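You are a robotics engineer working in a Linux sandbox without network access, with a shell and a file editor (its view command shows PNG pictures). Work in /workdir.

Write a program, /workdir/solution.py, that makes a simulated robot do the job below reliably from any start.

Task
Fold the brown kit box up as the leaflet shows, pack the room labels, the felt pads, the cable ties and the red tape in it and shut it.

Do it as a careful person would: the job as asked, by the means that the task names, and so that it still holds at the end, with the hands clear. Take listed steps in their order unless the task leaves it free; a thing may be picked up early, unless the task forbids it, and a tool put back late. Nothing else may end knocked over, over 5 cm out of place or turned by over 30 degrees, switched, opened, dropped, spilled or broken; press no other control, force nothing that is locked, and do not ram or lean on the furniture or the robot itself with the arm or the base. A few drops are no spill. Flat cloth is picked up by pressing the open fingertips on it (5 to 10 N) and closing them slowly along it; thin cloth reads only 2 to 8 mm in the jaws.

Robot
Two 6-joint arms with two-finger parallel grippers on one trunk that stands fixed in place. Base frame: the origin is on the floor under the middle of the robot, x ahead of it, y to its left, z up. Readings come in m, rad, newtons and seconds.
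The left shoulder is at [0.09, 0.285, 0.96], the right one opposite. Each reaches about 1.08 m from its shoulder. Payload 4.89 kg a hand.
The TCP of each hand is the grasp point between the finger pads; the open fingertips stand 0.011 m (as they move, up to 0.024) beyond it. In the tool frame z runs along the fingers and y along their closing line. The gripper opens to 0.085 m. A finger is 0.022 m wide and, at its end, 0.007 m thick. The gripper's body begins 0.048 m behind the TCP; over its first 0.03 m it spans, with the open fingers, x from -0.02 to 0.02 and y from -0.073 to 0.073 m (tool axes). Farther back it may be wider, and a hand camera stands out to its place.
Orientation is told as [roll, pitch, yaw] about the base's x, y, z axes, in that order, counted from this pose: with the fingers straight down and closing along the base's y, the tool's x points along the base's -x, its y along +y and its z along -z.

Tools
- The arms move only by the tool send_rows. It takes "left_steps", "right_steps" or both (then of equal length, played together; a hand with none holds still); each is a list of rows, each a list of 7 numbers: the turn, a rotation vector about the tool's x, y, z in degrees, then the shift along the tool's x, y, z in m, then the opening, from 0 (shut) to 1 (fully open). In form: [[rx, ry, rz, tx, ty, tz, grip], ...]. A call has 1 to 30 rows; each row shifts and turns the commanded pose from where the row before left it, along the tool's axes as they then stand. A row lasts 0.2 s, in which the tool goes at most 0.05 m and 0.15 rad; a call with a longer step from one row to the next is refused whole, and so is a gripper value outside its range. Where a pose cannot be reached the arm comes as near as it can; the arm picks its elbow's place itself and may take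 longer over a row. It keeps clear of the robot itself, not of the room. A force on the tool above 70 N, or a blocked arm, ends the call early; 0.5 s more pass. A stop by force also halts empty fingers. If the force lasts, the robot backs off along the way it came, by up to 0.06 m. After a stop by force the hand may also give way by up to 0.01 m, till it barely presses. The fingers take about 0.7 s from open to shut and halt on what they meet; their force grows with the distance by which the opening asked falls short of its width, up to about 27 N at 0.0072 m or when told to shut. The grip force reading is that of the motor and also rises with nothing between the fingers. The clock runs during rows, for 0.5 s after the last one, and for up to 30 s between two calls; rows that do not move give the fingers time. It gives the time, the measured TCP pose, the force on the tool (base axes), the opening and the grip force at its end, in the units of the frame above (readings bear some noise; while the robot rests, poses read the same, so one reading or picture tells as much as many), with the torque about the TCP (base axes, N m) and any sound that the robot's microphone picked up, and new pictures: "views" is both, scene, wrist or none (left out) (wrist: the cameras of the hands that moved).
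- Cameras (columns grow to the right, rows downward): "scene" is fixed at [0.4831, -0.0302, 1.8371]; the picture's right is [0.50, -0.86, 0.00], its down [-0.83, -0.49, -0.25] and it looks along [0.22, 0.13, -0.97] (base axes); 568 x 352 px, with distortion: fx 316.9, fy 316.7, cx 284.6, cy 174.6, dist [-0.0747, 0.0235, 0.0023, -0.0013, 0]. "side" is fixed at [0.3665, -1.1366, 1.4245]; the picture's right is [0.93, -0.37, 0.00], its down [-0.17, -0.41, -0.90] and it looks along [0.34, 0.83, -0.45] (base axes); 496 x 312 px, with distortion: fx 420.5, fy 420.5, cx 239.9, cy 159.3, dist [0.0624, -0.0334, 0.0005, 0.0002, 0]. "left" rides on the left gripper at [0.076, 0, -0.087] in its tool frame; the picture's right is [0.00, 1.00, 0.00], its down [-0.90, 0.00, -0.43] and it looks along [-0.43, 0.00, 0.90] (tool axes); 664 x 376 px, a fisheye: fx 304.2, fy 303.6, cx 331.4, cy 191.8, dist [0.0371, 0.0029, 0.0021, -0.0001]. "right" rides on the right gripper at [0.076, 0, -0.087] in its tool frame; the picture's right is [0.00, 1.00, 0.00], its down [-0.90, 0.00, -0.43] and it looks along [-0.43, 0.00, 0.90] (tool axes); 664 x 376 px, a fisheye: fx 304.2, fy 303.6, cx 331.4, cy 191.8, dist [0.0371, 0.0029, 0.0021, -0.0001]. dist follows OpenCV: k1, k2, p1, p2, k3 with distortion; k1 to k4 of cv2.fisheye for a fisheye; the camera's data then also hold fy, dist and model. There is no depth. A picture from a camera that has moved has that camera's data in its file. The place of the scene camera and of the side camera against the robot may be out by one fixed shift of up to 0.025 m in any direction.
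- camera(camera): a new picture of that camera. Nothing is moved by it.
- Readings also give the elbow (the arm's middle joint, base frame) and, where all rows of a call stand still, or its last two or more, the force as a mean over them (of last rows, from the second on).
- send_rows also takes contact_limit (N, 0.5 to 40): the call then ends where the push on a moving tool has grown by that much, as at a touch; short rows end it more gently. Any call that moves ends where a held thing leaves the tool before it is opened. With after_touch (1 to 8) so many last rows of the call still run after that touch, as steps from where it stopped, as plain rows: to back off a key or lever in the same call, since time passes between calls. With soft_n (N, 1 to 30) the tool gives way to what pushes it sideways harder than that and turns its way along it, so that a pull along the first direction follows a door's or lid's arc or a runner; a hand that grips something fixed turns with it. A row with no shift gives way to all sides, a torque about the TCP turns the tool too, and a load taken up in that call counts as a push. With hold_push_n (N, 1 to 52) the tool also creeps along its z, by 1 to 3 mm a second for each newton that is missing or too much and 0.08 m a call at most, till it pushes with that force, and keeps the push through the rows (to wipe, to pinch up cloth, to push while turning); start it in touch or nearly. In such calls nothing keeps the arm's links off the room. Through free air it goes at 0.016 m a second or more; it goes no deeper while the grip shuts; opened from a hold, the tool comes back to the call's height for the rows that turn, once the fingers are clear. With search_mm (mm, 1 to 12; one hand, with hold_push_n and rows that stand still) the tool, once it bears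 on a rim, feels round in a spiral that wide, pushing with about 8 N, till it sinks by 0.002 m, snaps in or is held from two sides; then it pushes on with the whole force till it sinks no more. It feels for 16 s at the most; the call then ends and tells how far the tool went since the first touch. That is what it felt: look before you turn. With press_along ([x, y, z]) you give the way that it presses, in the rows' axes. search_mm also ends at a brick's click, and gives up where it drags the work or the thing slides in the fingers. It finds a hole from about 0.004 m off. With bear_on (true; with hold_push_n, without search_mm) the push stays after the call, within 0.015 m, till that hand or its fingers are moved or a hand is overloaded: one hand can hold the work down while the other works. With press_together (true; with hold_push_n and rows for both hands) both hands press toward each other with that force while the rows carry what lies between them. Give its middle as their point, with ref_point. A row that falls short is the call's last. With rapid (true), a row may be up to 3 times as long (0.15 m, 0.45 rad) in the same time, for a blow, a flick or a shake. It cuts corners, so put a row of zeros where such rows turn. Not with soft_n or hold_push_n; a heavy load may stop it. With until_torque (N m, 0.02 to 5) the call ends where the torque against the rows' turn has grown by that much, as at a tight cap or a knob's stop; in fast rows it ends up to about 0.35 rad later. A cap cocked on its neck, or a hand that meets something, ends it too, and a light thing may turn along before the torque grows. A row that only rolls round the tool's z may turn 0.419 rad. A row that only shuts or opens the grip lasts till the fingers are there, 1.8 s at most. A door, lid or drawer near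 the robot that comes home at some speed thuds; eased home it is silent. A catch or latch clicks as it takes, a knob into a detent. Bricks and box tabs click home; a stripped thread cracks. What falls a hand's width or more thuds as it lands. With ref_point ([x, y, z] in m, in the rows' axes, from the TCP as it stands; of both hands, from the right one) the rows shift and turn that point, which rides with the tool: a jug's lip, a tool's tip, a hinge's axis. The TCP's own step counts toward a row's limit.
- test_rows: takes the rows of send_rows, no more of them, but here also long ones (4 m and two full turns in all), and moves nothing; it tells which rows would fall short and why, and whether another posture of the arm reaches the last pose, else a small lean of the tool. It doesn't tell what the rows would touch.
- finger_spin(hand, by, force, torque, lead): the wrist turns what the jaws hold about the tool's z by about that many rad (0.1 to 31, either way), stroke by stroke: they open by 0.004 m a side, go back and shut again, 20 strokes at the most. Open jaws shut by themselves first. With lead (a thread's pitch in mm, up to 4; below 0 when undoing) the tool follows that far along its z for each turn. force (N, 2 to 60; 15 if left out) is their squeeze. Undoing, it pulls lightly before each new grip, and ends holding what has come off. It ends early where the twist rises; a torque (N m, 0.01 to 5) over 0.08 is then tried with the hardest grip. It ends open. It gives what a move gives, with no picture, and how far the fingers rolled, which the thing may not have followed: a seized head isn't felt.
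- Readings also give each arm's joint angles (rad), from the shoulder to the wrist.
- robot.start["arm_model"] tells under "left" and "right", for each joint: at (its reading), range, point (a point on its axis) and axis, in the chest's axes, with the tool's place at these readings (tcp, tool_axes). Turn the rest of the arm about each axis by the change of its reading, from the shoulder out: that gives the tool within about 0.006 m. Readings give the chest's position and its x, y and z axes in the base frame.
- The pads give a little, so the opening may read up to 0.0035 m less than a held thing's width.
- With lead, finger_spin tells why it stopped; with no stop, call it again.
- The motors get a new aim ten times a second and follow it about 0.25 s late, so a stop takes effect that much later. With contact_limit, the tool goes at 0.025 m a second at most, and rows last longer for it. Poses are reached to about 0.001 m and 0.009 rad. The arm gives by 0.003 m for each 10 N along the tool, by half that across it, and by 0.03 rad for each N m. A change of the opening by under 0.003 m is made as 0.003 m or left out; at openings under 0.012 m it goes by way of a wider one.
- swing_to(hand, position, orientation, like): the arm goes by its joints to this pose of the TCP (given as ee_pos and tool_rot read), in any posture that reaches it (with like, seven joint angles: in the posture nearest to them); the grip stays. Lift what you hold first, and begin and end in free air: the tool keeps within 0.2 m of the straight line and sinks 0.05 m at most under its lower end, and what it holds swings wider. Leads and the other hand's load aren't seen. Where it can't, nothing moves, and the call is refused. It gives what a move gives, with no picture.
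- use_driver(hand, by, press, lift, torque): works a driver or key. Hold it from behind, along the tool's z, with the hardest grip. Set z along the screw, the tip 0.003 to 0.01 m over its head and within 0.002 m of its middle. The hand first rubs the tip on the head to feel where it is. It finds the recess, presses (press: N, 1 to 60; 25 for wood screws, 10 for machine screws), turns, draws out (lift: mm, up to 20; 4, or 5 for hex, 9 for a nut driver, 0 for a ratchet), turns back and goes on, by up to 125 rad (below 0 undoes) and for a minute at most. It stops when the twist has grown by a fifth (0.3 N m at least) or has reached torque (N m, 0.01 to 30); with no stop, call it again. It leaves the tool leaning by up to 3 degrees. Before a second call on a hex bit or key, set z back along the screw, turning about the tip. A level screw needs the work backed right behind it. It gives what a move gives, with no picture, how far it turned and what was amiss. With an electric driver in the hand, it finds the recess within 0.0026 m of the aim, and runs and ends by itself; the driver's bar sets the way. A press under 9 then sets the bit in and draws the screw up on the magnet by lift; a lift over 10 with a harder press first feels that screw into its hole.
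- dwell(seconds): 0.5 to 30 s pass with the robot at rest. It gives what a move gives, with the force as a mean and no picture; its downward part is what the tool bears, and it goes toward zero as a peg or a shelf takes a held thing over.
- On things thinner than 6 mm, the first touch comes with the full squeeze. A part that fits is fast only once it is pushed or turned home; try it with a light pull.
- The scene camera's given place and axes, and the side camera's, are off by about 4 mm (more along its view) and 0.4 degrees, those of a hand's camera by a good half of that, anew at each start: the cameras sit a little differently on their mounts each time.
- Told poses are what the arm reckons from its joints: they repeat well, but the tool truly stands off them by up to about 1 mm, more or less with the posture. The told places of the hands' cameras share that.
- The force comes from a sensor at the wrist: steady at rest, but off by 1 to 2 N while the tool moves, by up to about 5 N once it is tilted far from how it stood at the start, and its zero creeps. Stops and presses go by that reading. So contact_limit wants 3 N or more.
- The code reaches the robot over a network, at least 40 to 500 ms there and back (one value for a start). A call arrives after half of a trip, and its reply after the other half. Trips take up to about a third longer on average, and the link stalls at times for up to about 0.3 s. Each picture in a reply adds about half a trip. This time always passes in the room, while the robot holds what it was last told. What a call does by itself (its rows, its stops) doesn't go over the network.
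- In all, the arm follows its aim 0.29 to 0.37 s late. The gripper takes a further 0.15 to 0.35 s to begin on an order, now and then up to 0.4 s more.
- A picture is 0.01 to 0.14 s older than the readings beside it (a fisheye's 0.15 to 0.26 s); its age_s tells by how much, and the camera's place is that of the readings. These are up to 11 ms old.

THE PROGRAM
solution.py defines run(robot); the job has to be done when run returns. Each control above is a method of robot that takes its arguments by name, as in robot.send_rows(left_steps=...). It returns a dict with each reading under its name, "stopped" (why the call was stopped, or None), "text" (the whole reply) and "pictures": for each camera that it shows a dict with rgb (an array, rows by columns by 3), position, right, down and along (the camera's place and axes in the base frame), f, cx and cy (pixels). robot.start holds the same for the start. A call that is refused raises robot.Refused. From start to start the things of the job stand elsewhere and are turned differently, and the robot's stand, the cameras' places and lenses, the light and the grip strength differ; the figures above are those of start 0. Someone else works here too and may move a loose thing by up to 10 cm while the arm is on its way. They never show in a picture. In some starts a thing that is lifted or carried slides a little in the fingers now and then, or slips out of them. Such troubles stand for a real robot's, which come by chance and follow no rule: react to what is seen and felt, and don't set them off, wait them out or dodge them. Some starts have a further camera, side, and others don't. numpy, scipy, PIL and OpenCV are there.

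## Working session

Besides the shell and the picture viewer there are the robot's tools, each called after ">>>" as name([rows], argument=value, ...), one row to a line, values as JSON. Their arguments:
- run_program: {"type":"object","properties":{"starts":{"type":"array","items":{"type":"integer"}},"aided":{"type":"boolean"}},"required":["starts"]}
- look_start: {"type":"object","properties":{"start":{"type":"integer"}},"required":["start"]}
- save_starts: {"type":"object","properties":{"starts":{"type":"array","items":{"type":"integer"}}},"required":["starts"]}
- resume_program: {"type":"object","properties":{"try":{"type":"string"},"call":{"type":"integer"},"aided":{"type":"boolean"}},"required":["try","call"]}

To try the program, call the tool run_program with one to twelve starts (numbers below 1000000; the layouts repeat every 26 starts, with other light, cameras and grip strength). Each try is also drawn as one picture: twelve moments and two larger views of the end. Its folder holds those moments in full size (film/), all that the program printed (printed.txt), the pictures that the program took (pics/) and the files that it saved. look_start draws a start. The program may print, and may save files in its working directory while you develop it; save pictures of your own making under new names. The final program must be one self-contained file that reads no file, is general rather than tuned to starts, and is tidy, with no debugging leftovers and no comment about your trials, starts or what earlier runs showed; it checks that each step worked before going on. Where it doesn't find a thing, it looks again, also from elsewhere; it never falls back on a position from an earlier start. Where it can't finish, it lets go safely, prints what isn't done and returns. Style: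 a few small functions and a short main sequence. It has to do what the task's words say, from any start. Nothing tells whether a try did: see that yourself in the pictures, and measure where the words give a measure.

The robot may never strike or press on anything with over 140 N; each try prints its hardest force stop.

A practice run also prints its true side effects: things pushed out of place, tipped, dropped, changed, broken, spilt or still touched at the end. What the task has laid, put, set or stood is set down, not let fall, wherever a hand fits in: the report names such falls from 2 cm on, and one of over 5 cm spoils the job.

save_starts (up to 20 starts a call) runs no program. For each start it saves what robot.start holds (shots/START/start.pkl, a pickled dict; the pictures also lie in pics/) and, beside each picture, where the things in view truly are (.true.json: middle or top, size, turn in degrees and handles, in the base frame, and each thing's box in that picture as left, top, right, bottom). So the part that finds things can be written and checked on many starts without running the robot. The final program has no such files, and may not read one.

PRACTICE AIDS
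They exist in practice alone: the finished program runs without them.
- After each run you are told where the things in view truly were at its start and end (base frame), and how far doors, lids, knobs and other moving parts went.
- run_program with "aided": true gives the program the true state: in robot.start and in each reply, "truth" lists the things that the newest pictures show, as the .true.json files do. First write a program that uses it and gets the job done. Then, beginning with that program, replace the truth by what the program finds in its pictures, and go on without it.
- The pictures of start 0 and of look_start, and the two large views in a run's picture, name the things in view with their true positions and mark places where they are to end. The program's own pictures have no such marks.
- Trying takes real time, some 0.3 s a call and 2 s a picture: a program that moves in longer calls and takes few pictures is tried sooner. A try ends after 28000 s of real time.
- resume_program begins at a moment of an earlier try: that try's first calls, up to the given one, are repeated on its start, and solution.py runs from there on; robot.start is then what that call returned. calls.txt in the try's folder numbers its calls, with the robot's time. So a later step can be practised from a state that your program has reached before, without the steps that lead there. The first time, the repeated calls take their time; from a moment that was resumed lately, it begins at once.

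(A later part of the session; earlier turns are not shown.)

View /tmp/m.png

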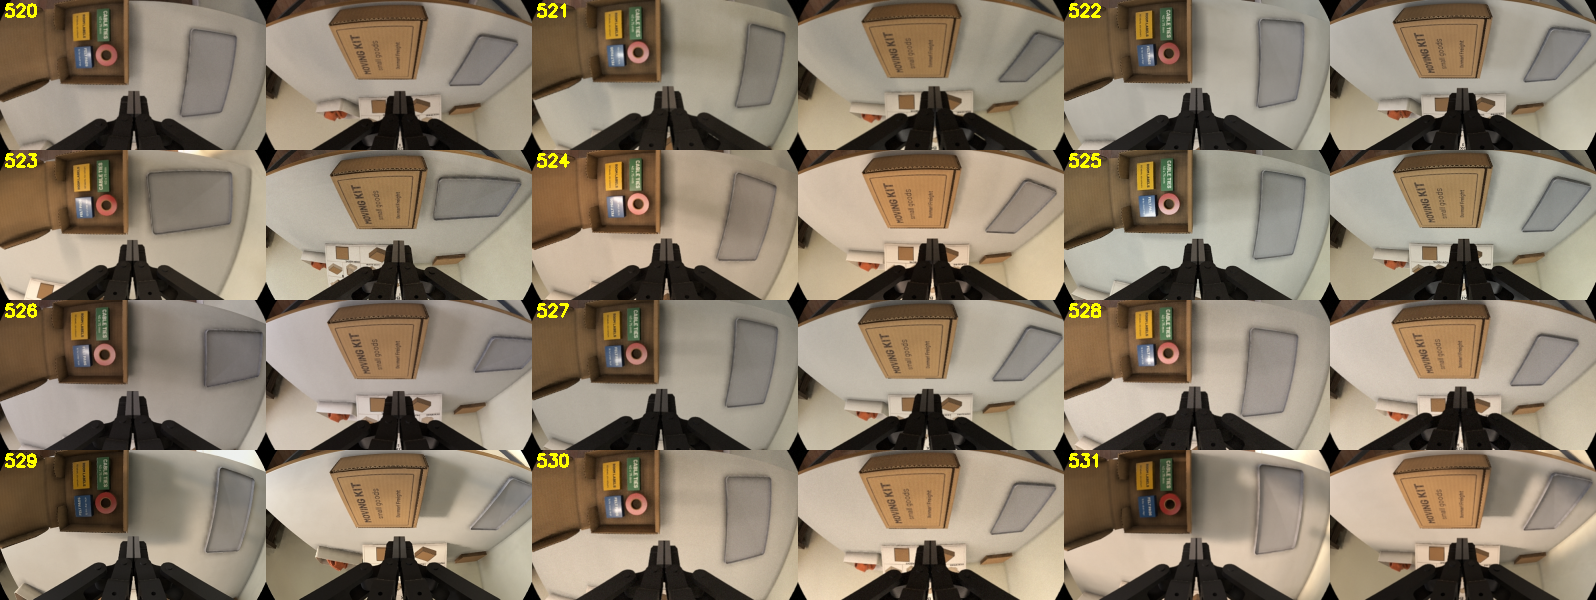

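>>> run_program(starts=[532,533,534,535,536,537,538])

```text
start 532: the program ran to its end; ended at 864 s after 311 calls; force stops 0; side effects: none; picture: runs/071_start532/film.png
truly, at the start (base frame, m): brown kit box middle [0.803, 0.038, 0.741], turned 179.0 degrees; room labels middle [0.792, 0.48, 0.753], turned 1.0 degrees; brown kit box inside top [0.803, 0.036, 0.743], turned 179.0 degrees; felt pads middle [0.844, 0.411, 0.754], turned -7.0 degrees; cable ties middle [0.799, 0.285, 0.753], turned 0.0 degrees; red tape middle [0.776, 0.353, 0.753], turned -2.0 degrees; brown kit box right lid wing middle [0.684, -0.187, 0.741], turned to 0.0 degrees (shut 90.0, open 0.0); brown kit box right back ear middle [0.676, -0.072, 0.741], turned to 0.0 degrees (shut 90.0, open 0.0); brown kit box lid middle [0.798, -0.186, 0.741], turned to 0.0 degrees (shut 90.0, open 0.0); brown kit box back wall middle [0.8, -0.077, 0.741], turned to -0.0 degrees (shut 90.0, open 0.0); brown kit box right side middle [0.679, 0.04, 0.741], turned to 0.0 degrees (shut 90.0, open 0.0); brown kit box lid flap middle [0.795, -0.29, 0.741], turned to 0.0 degrees (shut 90.0, open 0.0); brown kit box left lid wing middle [0.911, -0.192, 0.741], turned to 0.0 degrees (shut 90.0, open 0.0); brown kit box right front ear middle [0.682, 0.153, 0.741], turned to -0.0 degrees (shut 90.0, open 0.0); brown kit box left back ear middle [0.924, -0.078, 0.741], turned to 0.0 degrees (shut 90.0, open 0.0); brown kit box front wall middle [0.806, 0.152, 0.741], turned to -0.0 degrees (shut 90.0, open 0.0)
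truly, at the end (base frame, m): brown kit box middle [0.731, -0.039, 0.741], turned 179.0 degrees; room labels middle [0.691, -0.069, 0.752], turned -1.0 degrees; brown kit box inside top [0.731, -0.041, 0.743], turned 179.0 degrees; felt pads middle [0.769, -0.067, 0.753], turned -1.0 degrees; cable ties middle [0.693, -0.009, 0.752], turned 0.0 degrees; red tape middle [0.767, -0.004, 0.752], turned -129.0 degrees; brown kit box right lid wing middle [0.639, -0.042, 0.775], turned to 90.4 degrees (shut 90.0, open 0.0); brown kit box wall top middle [0.732, 0.044, 0.797], turned to 88.4 degrees (shut 90.0, open 0.0); brown kit box lid middle [0.731, -0.046, 0.796], turned to 92.4 degrees (shut 90.0, open 0.0); brown kit box right side middle [0.634, -0.038, 0.769], turned to 89.3 degrees (shut 90.0, open 0.0); brown kit box right front ear middle [0.665, 0.045, 0.769], turned to 89.6 degrees (shut 90.0, open 0.0); brown kit box lid flap middle [0.732, 0.036, 0.773], turned to 86.1 degrees (shut 90.0, open 0.0); brown kit box inner wall middle [0.732, 0.041, 0.77], turned to 92.0 degrees (shut 90.0, open 0.0); brown kit box front wall middle [0.732, 0.047, 0.769], turned to 89.5 degrees (shut 90.0, open 0.0); brown kit box right back ear middle [0.662, -0.122, 0.769], turned to 89.5 degrees (shut 90.0, open 0.0); brown kit box back wall middle [0.73, -0.127, 0.769], turned to 87.7 degrees (shut 90.0, open 0.0)
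truly, parts that move: brown kit box right lid wing turns from 90 (shut) to 0 (open) degrees: 0 at the start, 0 to 152.8 on the way, 90.4 at the end; brown kit box right back ear turns from 90 (shut) to 0 (open) degrees: 0 at the start, -27.9 to 146.4 on the way, 89.5 at the end; brown kit box lid turns from 90 (shut) to 0 (open) degrees: 0 at the start, -0.9 to 92.5 on the way, 92.4 at the end; brown kit box back wall turns from 90 (shut) to 0 (open) degrees: -0 at the start, -0.2 to 90.4 on the way, 87.7 at the end; brown kit box right side turns from 90 (shut) to 0 (open) degrees: 0 at the start, 0 to 146.7 on the way, 89.3 at the end; brown kit box lid flap turns from 90 (shut) to 0 (open) degrees: 0 at the start, -1.8 to 104 on the way, 86.1 at the end; brown kit box left lid wing turns from 90 (shut) to 0 (open) degrees: 0 at the start, 0 to 151.3 on the way, 89.6 at the end; brown kit box right front ear turns from 90 (shut) to 0 (open) degrees: -0 at the start, -27.9 to 146.9 on the way, 89.6 at the end
The box is folded, packed and shut.

start 533: the program ran to its end; ended at 906 s after 327 calls; force stops 0; side effects: none; picture: runs/071_start533/film.png
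truly, at the start (base frame, m): brown kit box middle [0.791, 0.053, 0.741], turned 160.0 degrees; room labels middle [0.933, 0.397, 0.753], turned -84.0 degrees; brown kit box inside top [0.791, 0.052, 0.743], turned 160.0 degrees; felt pads middle [0.869, 0.338, 0.754], turned -92.0 degrees; cable ties middle [0.739, 0.371, 0.753], turned -85.0 degrees; red tape middle [0.804, 0.399, 0.753], turned -87.0 degrees; brown kit box right back ear middle [0.636, -0.01, 0.741], turned to 0.0 degrees (shut 90.0, open 0.0); brown kit box right lid wing middle [0.607, -0.121, 0.741], turned to 0.0 degrees (shut 90.0, open 0.0); brown kit box right side middle [0.675, 0.096, 0.741], turned to -0.0 degrees (shut 90.0, open 0.0); brown kit box back wall middle [0.752, -0.054, 0.741], turned to -0.0 degrees (shut 90.0, open 0.0); brown kit box lid middle [0.715, -0.157, 0.741], turned to -0.0 degrees (shut 90.0, open 0.0); brown kit box lid flap middle [0.68, -0.255, 0.741], turned to 0.0 degrees (shut 90.0, open 0.0); brown kit box right front ear middle [0.713, 0.201, 0.741], turned to -0.0 degrees (shut 90.0, open 0.0)
truly, at the end (base frame, m): brown kit box middle [0.733, -0.044, 0.741], turned 177.0 degrees; room labels middle [0.693, -0.065, 0.752], turned 1.0 degrees; brown kit box inside top [0.733, -0.046, 0.743], turned 177.0 degrees; felt pads middle [0.775, -0.061, 0.753], turned 0.0 degrees; cable ties middle [0.695, -0.006, 0.752], turned 1.0 degrees; red tape middle [0.767, -0.001, 0.752], turned -114.0 degrees; brown kit box right lid wing middle [0.641, -0.043, 0.775], turned to 90.1 degrees (shut 90.0, open 0.0); brown kit box right side middle [0.636, -0.039, 0.769], turned to 89.3 degrees (shut 90.0, open 0.0); brown kit box wall top middle [0.737, 0.04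, 0.797], turned to 88.9 degrees (shut 90.0, open 0.0); brown kit box lid middle [0.732, -0.051, 0.796], turned to 92.4 degrees (shut 90.0, open 0.0); brown kit box right front ear middle [0.67, 0.043, 0.769], turned to 89.6 degrees (shut 90.0, open 0.0); brown kit box lid flap middle [0.737, 0.032, 0.773], turned to 86.1 degrees (shut 90.0, open 0.0); brown kit box inner wall middle [0.737, 0.036, 0.77], turned to 91.6 degrees (shut 90.0, open 0.0); brown kit box front wall middle [0.737, 0.043, 0.769], turned to 89.5 degrees (shut 90.0, open 0.0); brown kit box right back ear middle [0.661, -0.124, 0.769], turned to 89.5 degrees (shut 90.0, open 0.0); brown kit box back wall middle [0.728, -0.131, 0.769], turned to 87.7 degrees (shut 90.0, open 0.0)
truly, parts that move: brown kit box right back ear turns from 90 (shut) to 0 (open) degrees: 0 at the start, -27.9 to 146.4 on the way, 89.5 at the end; brown kit box right lid wing turns from 90 (shut) to 0 (open) degrees: 0 at the start, 0 to 152.1 on the way, 90.1 at the end; brown kit box right side turns from 90 (shut) to 0 (open) degrees: -0 at the start, -0 to 146.6 on the way, 89.3 at the end; brown kit box back wall turns from 90 (shut) to 0 (open) degrees: -0 at the start, -0 to 90.5 on the way, 87.7 at the end; brown kit box lid turns from 90 (shut) to 0 (open) degrees: -0 at the start, -1.1 to 92.5 on the way, 92.4 at the end; brown kit box lid flap turns from 90 (shut) to 0 (open) degrees: 0 at the start, -1.6 to 108.5 on the way, 86.1 at the end; brown kit box right front ear turns from 90 (shut) to 0 (open) degrees: -0 at the start, -27.9 to 148.5 on the way, 89.6 at the end; brown kit box inner wall turns from 90 (shut) to 0 (open) degrees: -0 at the start, -0 to 124 on the way, 91.6 at the end
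pack felt pads: stopped in row 14 (left hand): the held thing left the tool; the commanded pose is now the measured one
pack felt pads: stopped in row 4 (left hand): the held thing left the tool; the commanded pose is now the measured one
The box is folded, packed and shut.

start 534: the program ran to its end; ended at 839 s after 298 calls; force stops 0; side effects: none; picture: runs/071_start534/film.png
truly, at the start (base frame, m): brown kit box middle [0.792, -0.118, 0.741], turned 177.0 degrees; room labels middle [0.895, 0.31, 0.753], turned -87.0 degrees; brown kit box inside top [0.791, -0.12, 0.743], turned 177.0 degrees; felt pads middle [0.828, 0.255, 0.754], turned -95.0 degrees; cable ties middle [0.7, 0.295, 0.753], turned -88.0 degrees; red tape middle [0.767, 0.32, 0.753], turned -90.0 degrees; brown kit box right side middle [0.668, -0.112, 0.741], turned to 0.0 degrees (shut 90.0, open 0.0); brown kit box right back ear middle [0.662, -0.224, 0.741], turned to 0.0 degrees (shut 90.0, open 0.0); goods tray middle [0.8, 0.285, 0.746], turned -90.0 degrees; brown kit box right front ear middle [0.674, 0.001, 0.741], turned to -0.0 degrees (shut 90.0, open 0.0); brown kit box right lid wing middle [0.666, -0.339, 0.741], turned to 0.0 degrees (shut 90.0, open 0.0); brown kit box back wall middle [0.785, -0.233, 0.741], turned to -0.0 degrees (shut 90.0, open 0.0); brown kit box front wall middle [0.798, -0.004, 0.741], turned to -0.0 degrees (shut 90.0, open 0.0); brown kit box lid middle [0.779, -0.341, 0.741], turned to 0.0 degrees (shut 90.0, open 0.0)
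truly, at the end (base frame, m): brown kit box middle [0.713, -0.042, 0.741], turned 179.0 degrees; room labels middle [0.674, -0.07, 0.752], turned -1.0 degrees; brown kit box inside top [0.713, -0.043, 0.743], turned 179.0 degrees; felt pads middle [0.752, -0.069, 0.753], turned 0.0 degrees; cable ties middle [0.676, -0.012, 0.752], turned 0.0 degrees; red tape middle [0.749, -0.007, 0.752], turned 130.0 degrees; brown kit box right lid wing middle [0.621, -0.044, 0.775], turned to 90.5 degrees (shut 90.0, open 0.0); brown kit box wall top middle [0.714, 0.042, 0.797], turned to 88.8 degrees (shut 90.0, open 0.0); brown kit box right side middle [0.616, -0.04, 0.769], turned to 89.3 degrees (shut 90.0, open 0.0); brown kit box lid middle [0.713, -0.049, 0.796], turned to 92.4 degrees (shut 90.0, open 0.0); brown kit box right front ear middle [0.647, 0.043, 0.769], turned to 89.6 degrees (shut 90.0, open 0.0); brown kit box lid flap middle [0.714, 0.034, 0.773], turned to 86.1 degrees (shut 90.0, open 0.0); brown kit box inner wall middle [0.714, 0.039, 0.77], turned to 91.7 degrees (shut 90.0, open 0.0); brown kit box front wall middle [0.714, 0.045, 0.769], turned to 89.5 degrees (shut 90.0, open 0.0); brown kit box right back ear middle [0.645, -0.124, 0.769], turned to 89.5 degrees (shut 90.0, open 0.0); brown kit box back wall middle [0.712, -0.129, 0.769], turned to 87.7 degrees (shut 90.0, open 0.0)
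truly, parts that move: brown kit box right side turns from 90 (shut) to 0 (open) degrees: 0 at the start, 0 to 147.3 on the way, 89.3 at the end; brown kit box right back ear turns from 90 (shut) to 0 (open) degrees: 0 at the start, -29.5 to 146.5 on the way, 89.5 at the end; brown kit box right front ear turns from 90 (shut) to 0 (open) degrees: -0 at the start, -29.5 to 147.5 on the way, 89.6 at the end; brown kit box right lid wing turns from 90 (shut) to 0 (open) degrees: 0 at the start, 0 to 152.9 on the way, 90.5 at the end; brown kit box back wall turns from 90 (shut) to 0 (open) degrees: -0 at the start, -0.2 to 90.4 on the way, 87.7 at the end; brown kit box front wall turns from 90 (shut) to 0 (open) degrees: -0 at the start, -0.1 to 90.7 on the way, 89.5 at the end; brown kit box lid turns from 90 (shut) to 0 (open) degrees: 0 at the start, -0.9 to 92.5 on the way, 92.4 at the end; brown kit box lid flap turns from 90 (shut) to 0 (open) degrees: 0 at the start, -0.6 to 106 on the way, 86.1 at the end
The box is folded, packed and shut.

start 535: the program ran to its end; ended at 875 s after 298 calls; force stops 0; side effects: none; picture: runs/071_start535/film.png
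truly, at the start (base frame, m): brown kit box middle [0.767, -0.038, 0.741], turned -162.0 degrees; room labels middle [0.884, 0.338, 0.753], turned -82.0 degrees; brown kit box inside top [0.768, -0.04, 0.743], turned -162.0 degrees; felt pads middle [0.822, 0.277, 0.754], turned -90.0 degrees; cable ties middle [0.691, 0.306, 0.753], turned -83.0 degrees; red tape middle [0.755, 0.336, 0.753], turned -85.0 degrees; brown kit box right side middle [0.649, -0.076, 0.741], turned to 0.0 degrees (shut 90.0, open 0.0); brown kit box right back ear middle [0.683, -0.183, 0.741], turned to 0.0 degrees (shut 90.0, open 0.0); brown kit box right front ear middle [0.615, 0.032, 0.741], turned to -0.0 degrees (shut 90.0, open 0.0); brown kit box right lid wing middle [0.728, -0.288, 0.741], turned to 0.0 degrees (shut 90.0, open 0.0); brown kit box back wall middle [0.802, -0.147, 0.741], turned to -0.0 degrees (shut 90.0, open 0.0); brown kit box front wall middle [0.732, 0.071, 0.741], turned to -0.0 degrees (shut 90.0, open 0.0); brown kit box wall top middle [0.723, 0.1, 0.741], turned to -0.0 degrees (shut 90.0, open 0.0); brown kit box inner wall middle [0.714, 0.129, 0.741], turned to -0.0 degrees (shut 90.0, open 0.0); goods tray middle [0.791, 0.305, 0.746], turned -85.0 degrees; brown kit box lid middle [0.835, -0.251, 0.741], turned to 0.0 degrees (shut 90.0, open 0.0)
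truly, at the end (base frame, m): brown kit box middle [0.708, -0.036, 0.741], turned 180.0 degrees; room labels middle [0.67, -0.066, 0.752], turned 0.0 degrees; brown kit box inside top [0.708, -0.038, 0.743], turned 180.0 degrees; felt pads middle [0.748, -0.063, 0.753], turned 0.0 degrees; cable ties middle [0.67, -0.008, 0.752], turned 0.0 degrees; red tape middle [0.744, -0.005, 0.752], turned 130.0 degrees; brown kit box right lid wing middle [0.616, -0.039, 0.775], turned to 90.5 degrees (shut 90.0, open 0.0); brown kit box wall top middle [0.709, 0.047, 0.797], turned to 89.0 degrees (shut 90.0, open 0.0); brown kit box lid middle [0.708, -0.044, 0.796], turned to 92.4 degrees (shut 90.0, open 0.0); brown kit box right side middle [0.611, -0.036, 0.769], turned to 89.3 degrees (shut 90.0, open 0.0); brown kit box right front ear middle [0.641, 0.047, 0.769], turned to 89.6 degrees (shut 90.0, open 0.0); brown kit box lid flap middle [0.709, 0.039, 0.773], turned to 86.1 degrees (shut 90.0, open 0.0); brown kit box inner wall middle [0.709, 0.044, 0.77], turned to 91.5 degrees (shut 90.0, open 0.0); brown kit box front wall middle [0.709, 0.05, 0.769], turned to 89.5 degrees (shut 90.0, open 0.0); brown kit box right back ear middle [0.64, -0.119, 0.769], turned to 89.5 degrees (shut 90.0, open 0.0); brown kit box back wall middle [0.708, -0.124, 0.769], turned to 87.7 degrees (shut 90.0, open 0.0)
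truly, parts that move: brown kit box right side turns from 90 (shut) to 0 (open) degrees: 0 at the start, 0 to 146.8 on the way, 89.3 at the end; brown kit box right back ear turns from 90 (shut) to 0 (open) degrees: 0 at the start, -27.9 to 146.2 on the way, 89.5 at the end; brown kit box right front ear turns from 90 (shut) to 0 (open) degrees: -0 at the start, -27.9 to 147.6 on the way, 89.6 at the end; brown kit box right lid wing turns from 90 (shut) to 0 (open) degrees: 0 at the start, 0 to 152.9 on the way, 90.5 at the end; brown kit box back wall turns from 90 (shut) to 0 (open) degrees: -0 at the start, -0.2 to 90.4 on the way, 87.7 at the end; brown kit box front wall turns from 90 (shut) to 0 (open) degrees: -0 at the start, -0.1 to 90.6 on the way, 89.5 at the end; brown kit box wall top turns from 90 (shut) to 0 (open) degrees: -0 at the start, -1.2 to 91.7 on the way, 89 at the end; brown kit box inner wall turns from 90 (shut) to 0 (open) degrees: -0 at the start, -0 to 124.1 on the way, 91.5 at the end
The box is folded, packed and shut.

start 536: the program ran to its end; ended at 938 s after 294 calls; force stops 0; side effects: none; picture: runs/071_start536/film.png
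truly, at the start (base frame, m): brown kit box middle [0.788, -0.033, 0.741], turned 164.0 degrees; room labels middle [0.777, 0.51, 0.753], turned -10.0 degrees; brown kit box inside top [0.787, -0.034, 0.743], turned 164.0 degrees; felt pads middle [0.815, 0.432, 0.754], turned -18.0 degrees; cable ties middle [0.746, 0.317, 0.753], turned -11.0 degrees; red tape middle [0.738, 0.388, 0.753], turned -13.0 degrees; brown kit box right back ear middle [0.637, -0.106, 0.741], turned to 0.0 degrees (shut 90.0, open 0.0); brown kit box right side middle [0.669, 0.002, 0.741], turned to -0.0 degrees (shut 90.0, open 0.0); brown kit box right lid wing middle [0.615, -0.218, 0.741], turned to 0.0 degrees (shut 90.0, open 0.0); brown kit box back wall middle [0.756, -0.142, 0.741], turned to -0.0 degrees (shut 90.0, open 0.0); brown kit box right front ear middle [0.701, 0.11, 0.741], turned to -0.0 degrees (shut 90.0, open 0.0); brown kit box lid middle [0.725, -0.247, 0.741], turned to -0.0 degrees (shut 90.0, open 0.0); brown kit box front wall middle [0.82, 0.077, 0.741], turned to -0.0 degrees (shut 90.0, open 0.0); brown kit box lid flap middle [0.696, -0.347, 0.741], turned to 0.0 degrees (shut 90.0, open 0.0)
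truly, at the end (base frame, m): brown kit box middle [0.735, -0.038, 0.741], turned 179.0 degrees; room labels middle [0.694, -0.069, 0.752], turned -1.0 degrees; brown kit box inside top [0.735, -0.04, 0.743], turned 179.0 degrees; felt pads middle [0.775, -0.066, 0.753], turned -1.0 degrees; cable ties middle [0.696, -0.009, 0.752], turned -1.0 degrees; red tape middle [0.771, -0.005, 0.752], turned -152.0 degrees; brown kit box right lid wing middle [0.643, -0.041, 0.775], turned to 90.9 degrees (shut 90.0, open 0.0); brown kit box wall top middle [0.736, 0.045, 0.797], turned to 88.8 degrees (shut 90.0, open 0.0); brown kit box lid middle [0.735, -0.045, 0.796], turned to 92.4 degrees (shut 90.0, open 0.0); brown kit box right side middle [0.638, -0.037, 0.769], turned to 89.3 degrees (shut 90.0, open 0.0); brown kit box right front ear middle [0.669, 0.046, 0.769], turned to 89.6 degrees (shut 90.0, open 0.0); brown kit box lid flap middle [0.736, 0.037, 0.773], turned to 86.1 degrees (shut 90.0, open 0.0); brown kit box inner wall middle [0.736, 0.042, 0.77], turned to 91.6 degrees (shut 90.0, open 0.0); brown kit box front wall middle [0.736, 0.048, 0.769], turned to 89.5 degrees (shut 90.0, open 0.0); brown kit box right back ear middle [0.666, -0.121, 0.769], turned to 89.5 degrees (shut 90.0, open 0.0); brown kit box back wall middle [0.733, -0.126, 0.769], turned to 87.7 degrees (shut 90.0, open 0.0)
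truly, parts that move: brown kit box right back ear turns from 90 (shut) to 0 (open) degrees: 0 at the start, -27.9 to 146.5 on the way, 89.5 at the end; brown kit box right side turns from 90 (shut) to 0 (open) degrees: -0 at the start, -0 to 146.9 on the way, 89.3 at the end; brown kit box right lid wing turns from 90 (shut) to 0 (open) degrees: 0 at the start, 0 to 153.3 on the way, 90.9 at the end; brown kit box back wall turns from 90 (shut) to 0 (open) degrees: -0 at the start, -0.3 to 90.4 on the way, 87.7 at the end; brown kit box right front ear turns from 90 (shut) to 0 (open) degrees: -0 at the start, -27.9 to 147.5 on the way, 89.6 at the end; brown kit box lid turns from 90 (shut) to 0 (open) degrees: -0 at the start, -0.9 to 92.5 on the way, 92.4 at the end; brown kit box front wall turns from 90 (shut) to 0 (open) degrees: -0 at the start, -0.1 to 90.9 on the way, 89.5 at the end; brown kit box lid flap turns from 90 (shut) to 0 (open) degrees: 0 at the start, -1.5 to 105.4 on the way, 86.1 at the end
The box is folded, packed and shut.

start 537: the program ran to its end; ended at 863 s after 315 calls; force stops 0; side effects: none; picture: runs/071_start537/film.png
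truly, at the start (base frame, m): brown kit box middle [0.784, -0.031, 0.741], turned -159.0 degrees; room labels middle [0.853, 0.402, 0.753], turned -81.0 degrees; brown kit box inside top [0.785, -0.033, 0.743], turned -159.0 degrees; felt pads middle [0.792, 0.34, 0.754], turned -89.0 degrees; cable ties middle [0.66, 0.366, 0.753], turned -82.0 degrees; red tape middle [0.724, 0.398, 0.753], turned -84.0 degrees; brown kit box right side middle [0.668, -0.076, 0.741], turned to 0.0 degrees (shut 90.0, open 0.0); brown kit box right front ear middle [0.628, 0.029, 0.741], turned to -0.0 degrees (shut 90.0, open 0.0); brown kit box right back ear middle [0.708, -0.181, 0.741], turned to 0.0 degrees (shut 90.0, open 0.0); goods tray middle [0.761, 0.367, 0.746], turned -84.0 degrees; brown kit box front wall middle [0.743, 0.075, 0.741], turned to -0.0 degrees (shut 90.0, open 0.0); brown kit box right lid wing middle [0.759, -0.284, 0.741], turned to 0.0 degrees (shut 90.0, open 0.0); brown kit box wall top middle [0.732, 0.104, 0.741], turned to -0.0 degrees (shut 90.0, open 0.0); brown kit box back wall middle [0.825, -0.138, 0.741], turned to -0.0 degrees (shut 90.0, open 0.0); brown kit box inner wall middle [0.721, 0.133, 0.741], turned to -0.0 degrees (shut 90.0, open 0.0); brown kit box lid middle [0.864, -0.24, 0.741], turned to 0.0 degrees (shut 90.0, open 0.0)
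truly, at the end (base frame, m): brown kit box middle [0.71, -0.043, 0.741], turned 180.0 degrees; room labels middle [0.67, -0.072, 0.752], turned 0.0 degrees; brown kit box inside top [0.71, -0.044, 0.743], turned 180.0 degrees; felt pads middle [0.747, -0.07, 0.753], turned 0.0 degrees; cable ties middle [0.671, -0.014, 0.752], turned 0.0 degrees; red tape middle [0.745, -0.009, 0.752], turned -136.0 degrees; brown kit box right lid wing middle [0.619, -0.046, 0.775], turned to 91.0 degrees (shut 90.0, open 0.0); brown kit box wall top middle [0.71, 0.041, 0.797], turned to 90.0 degrees (shut 90.0, open 0.0); brown kit box lid middle [0.71, -0.05, 0.796], turned to 92.5 degrees (shut 90.0, open 0.0); brown kit box right side middle [0.613, -0.042, 0.769], turned to 89.3 degrees (shut 90.0, open 0.0); brown kit box right front ear middle [0.643, 0.041, 0.769], turned to 89.6 degrees (shut 90.0, open 0.0); brown kit box lid flap middle [0.71, 0.033, 0.773], turned to 86.1 degrees (shut 90.0, open 0.0); brown kit box inner wall middle [0.71, 0.038, 0.769], turned to 90.5 degrees (shut 90.0, open 0.0); brown kit box front wall middle [0.71, 0.044, 0.769], turned to 89.5 degrees (shut 90.0, open 0.0); brown kit box right back ear middle [0.643, -0.126, 0.769], turned to 89.5 degrees (shut 90.0, open 0.0); brown kit box back wall middle [0.71, -0.13, 0.769], turned to 87.7 degrees (shut 90.0, open 0.0)
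truly, parts that move: brown kit box right side turns from 90 (shut) to 0 (open) degrees: 0 at the start, 0 to 146.8 on the way, 89.3 at the end; brown kit box right front ear turns from 90 (shut) to 0 (open) degrees: -0 at the start, -27.9 to 147.4 on the way, 89.6 at the end; brown kit box right back ear turns from 90 (shut) to 0 (open) degrees: 0 at the start, -27.9 to 147.3 on the way, 89.5 at the end; brown kit box front wall turns from 90 (shut) to 0 (open) degrees: -0 at the start, -0.1 to 90.8 on the way, 89.5 at the end; brown kit box right lid wing turns from 90 (shut) to 0 (open) degrees: 0 at the start, 0 to 153.6 on the way, 91 at the end; brown kit box wall top turns from 90 (shut) to 0 (open) degrees: -0 at the start, -0 to 92 on the way, 90 at the end; brown kit box back wall turns from 90 (shut) to 0 (open) degrees: -0 at the start, -0.2 to 90.5 on the way, 87.7 at the end; brown kit box inner wall turns from 90 (shut) to 0 (open) degrees: -0 at the start, -0 to 124.5 on the way, 90.5 at the end
The box is folded, packed and shut.

start 538: the program ran to its end; ended at 848 s after 295 calls; force stops 0; side effects: none; picture: runs/071_start538/film.png
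truly, at the start (base frame, m): brown kit box middle [0.81, -0.044, 0.741], turned -161.0 degrees; room labels middle [0.853, 0.346, 0.753], turned -80.0 degrees; brown kit box inside top [0.81, -0.045, 0.743], turned -161.0 degrees; felt pads middle [0.793, 0.284, 0.754], turned -88.0 degrees; cable ties middle [0.661, 0.308, 0.753], turned -81.0 degrees; red tape middle [0.725, 0.341, 0.753], turned -83.0 degrees; goods tray middle [0.761, 0.31, 0.746], turned -83.0 degrees; brown kit box right side middle [0.693, -0.085, 0.741], turned to 0.0 degrees (shut 90.0, open 0.0); brown kit box right front ear middle [0.655, 0.021, 0.741], turned to -0.0 degrees (shut 90.0, open 0.0); brown kit box right back ear middle [0.73, -0.191, 0.741], turned to 0.0 degrees (shut 90.0, open 0.0); brown kit box front wall middle [0.772, 0.064, 0.741], turned to -0.0 degrees (shut 90.0, open 0.0); brown kit box wall top middle [0.761, 0.093, 0.741], turned to -0.0 degrees (shut 90.0, open 0.0); brown kit box inner wall middle [0.751, 0.122, 0.741], turned to -0.0 degrees (shut 90.0, open 0.0); brown kit box back wall middle [0.848, -0.152, 0.741], turned to -0.0 degrees (shut 90.0, open 0.0); brown kit box right lid wing middle [0.778, -0.295, 0.741], turned to 0.0 degrees (shut 90.0, open 0.0)
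truly, at the end (base frame, m): brown kit box middle [0.711, -0.04, 0.741], turned 179.0 degrees; room labels middle [0.672, -0.07, 0.752], turned -1.0 degrees; brown kit box inside top [0.711, -0.042, 0.743], turned 179.0 degrees; felt pads middle [0.751, -0.068, 0.753], turned -1.0 degrees; cable ties middle [0.674, -0.012, 0.752], turned -1.0 degrees; red tape middle [0.748, -0.008, 0.752], turned 128.0 degrees; brown kit box right lid wing middle [0.619, -0.043, 0.775], turned to 91.0 degrees (shut 90.0, open 0.0); brown kit box lid middle [0.711, -0.047, 0.796], turned to 92.4 degrees (shut 90.0, open 0.0); brown kit box wall top middle [0.712, 0.043, 0.797], turned to 88.8 degrees (shut 90.0, open 0.0); brown kit box right side middle [0.614, -0.039, 0.769], turned to 89.3 degrees (shut 90.0, open 0.0); brown kit box right front ear middle [0.645, 0.044, 0.769], turned to 89.6 degrees (shut 90.0, open 0.0); brown kit box lid flap middle [0.712, 0.036, 0.773], turned to 86.1 degrees (shut 90.0, open 0.0); brown kit box inner wall middle [0.712, 0.04, 0.77], turned to 91.7 degrees (shut 90.0, open 0.0); brown kit box front wall middle [0.712, 0.047, 0.769], turned to 89.5 degrees (shut 90.0, open 0.0); brown kit box right back ear middle [0.642, -0.123, 0.769], turned to 89.5 degrees (shut 90.0, open 0.0); brown kit box back wall middle [0.71, -0.128, 0.769], turned to 87.7 degrees (shut 90.0, open 0.0)
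truly, parts that move: brown kit box right side turns from 90 (shut) to 0 (open) degrees: 0 at the start, 0 to 146.9 on the way, 89.3 at the end; brown kit box right front ear turns from 90 (shut) to 0 (open) degrees: -0 at the start, -27.9 to 146.3 on the way, 89.6 at the end; brown kit box right back ear turns from 90 (shut) to 0 (open) degrees: 0 at the start, -27.9 to 145.9 on the way, 89.5 at the end; brown kit box front wall turns from 90 (shut) to 0 (open) degrees: -0 at the start, -0.1 to 90.8 on the way, 89.5 at the end; brown kit box wall top turns from 90 (shut) to 0 (open) degrees: -0 at the start, -0.8 to 91.5 on the way, 88.8 at the end; brown kit box inner wall turns from 90 (shut) to 0 (open) degrees: -0 at the start, -0 to 123.7 on the way, 91.7 at the end; brown kit box back wall turns from 90 (shut) to 0 (open) degrees: -0 at the start, -0.1 to 90.4 on the way, 87.7 at the end; brown kit box right lid wing turns from 90 (shut) to 0 (open) degrees: 0 at the start, 0 to 153.5 on the way, 91 at the end
The box is folded, packed and shut.
```

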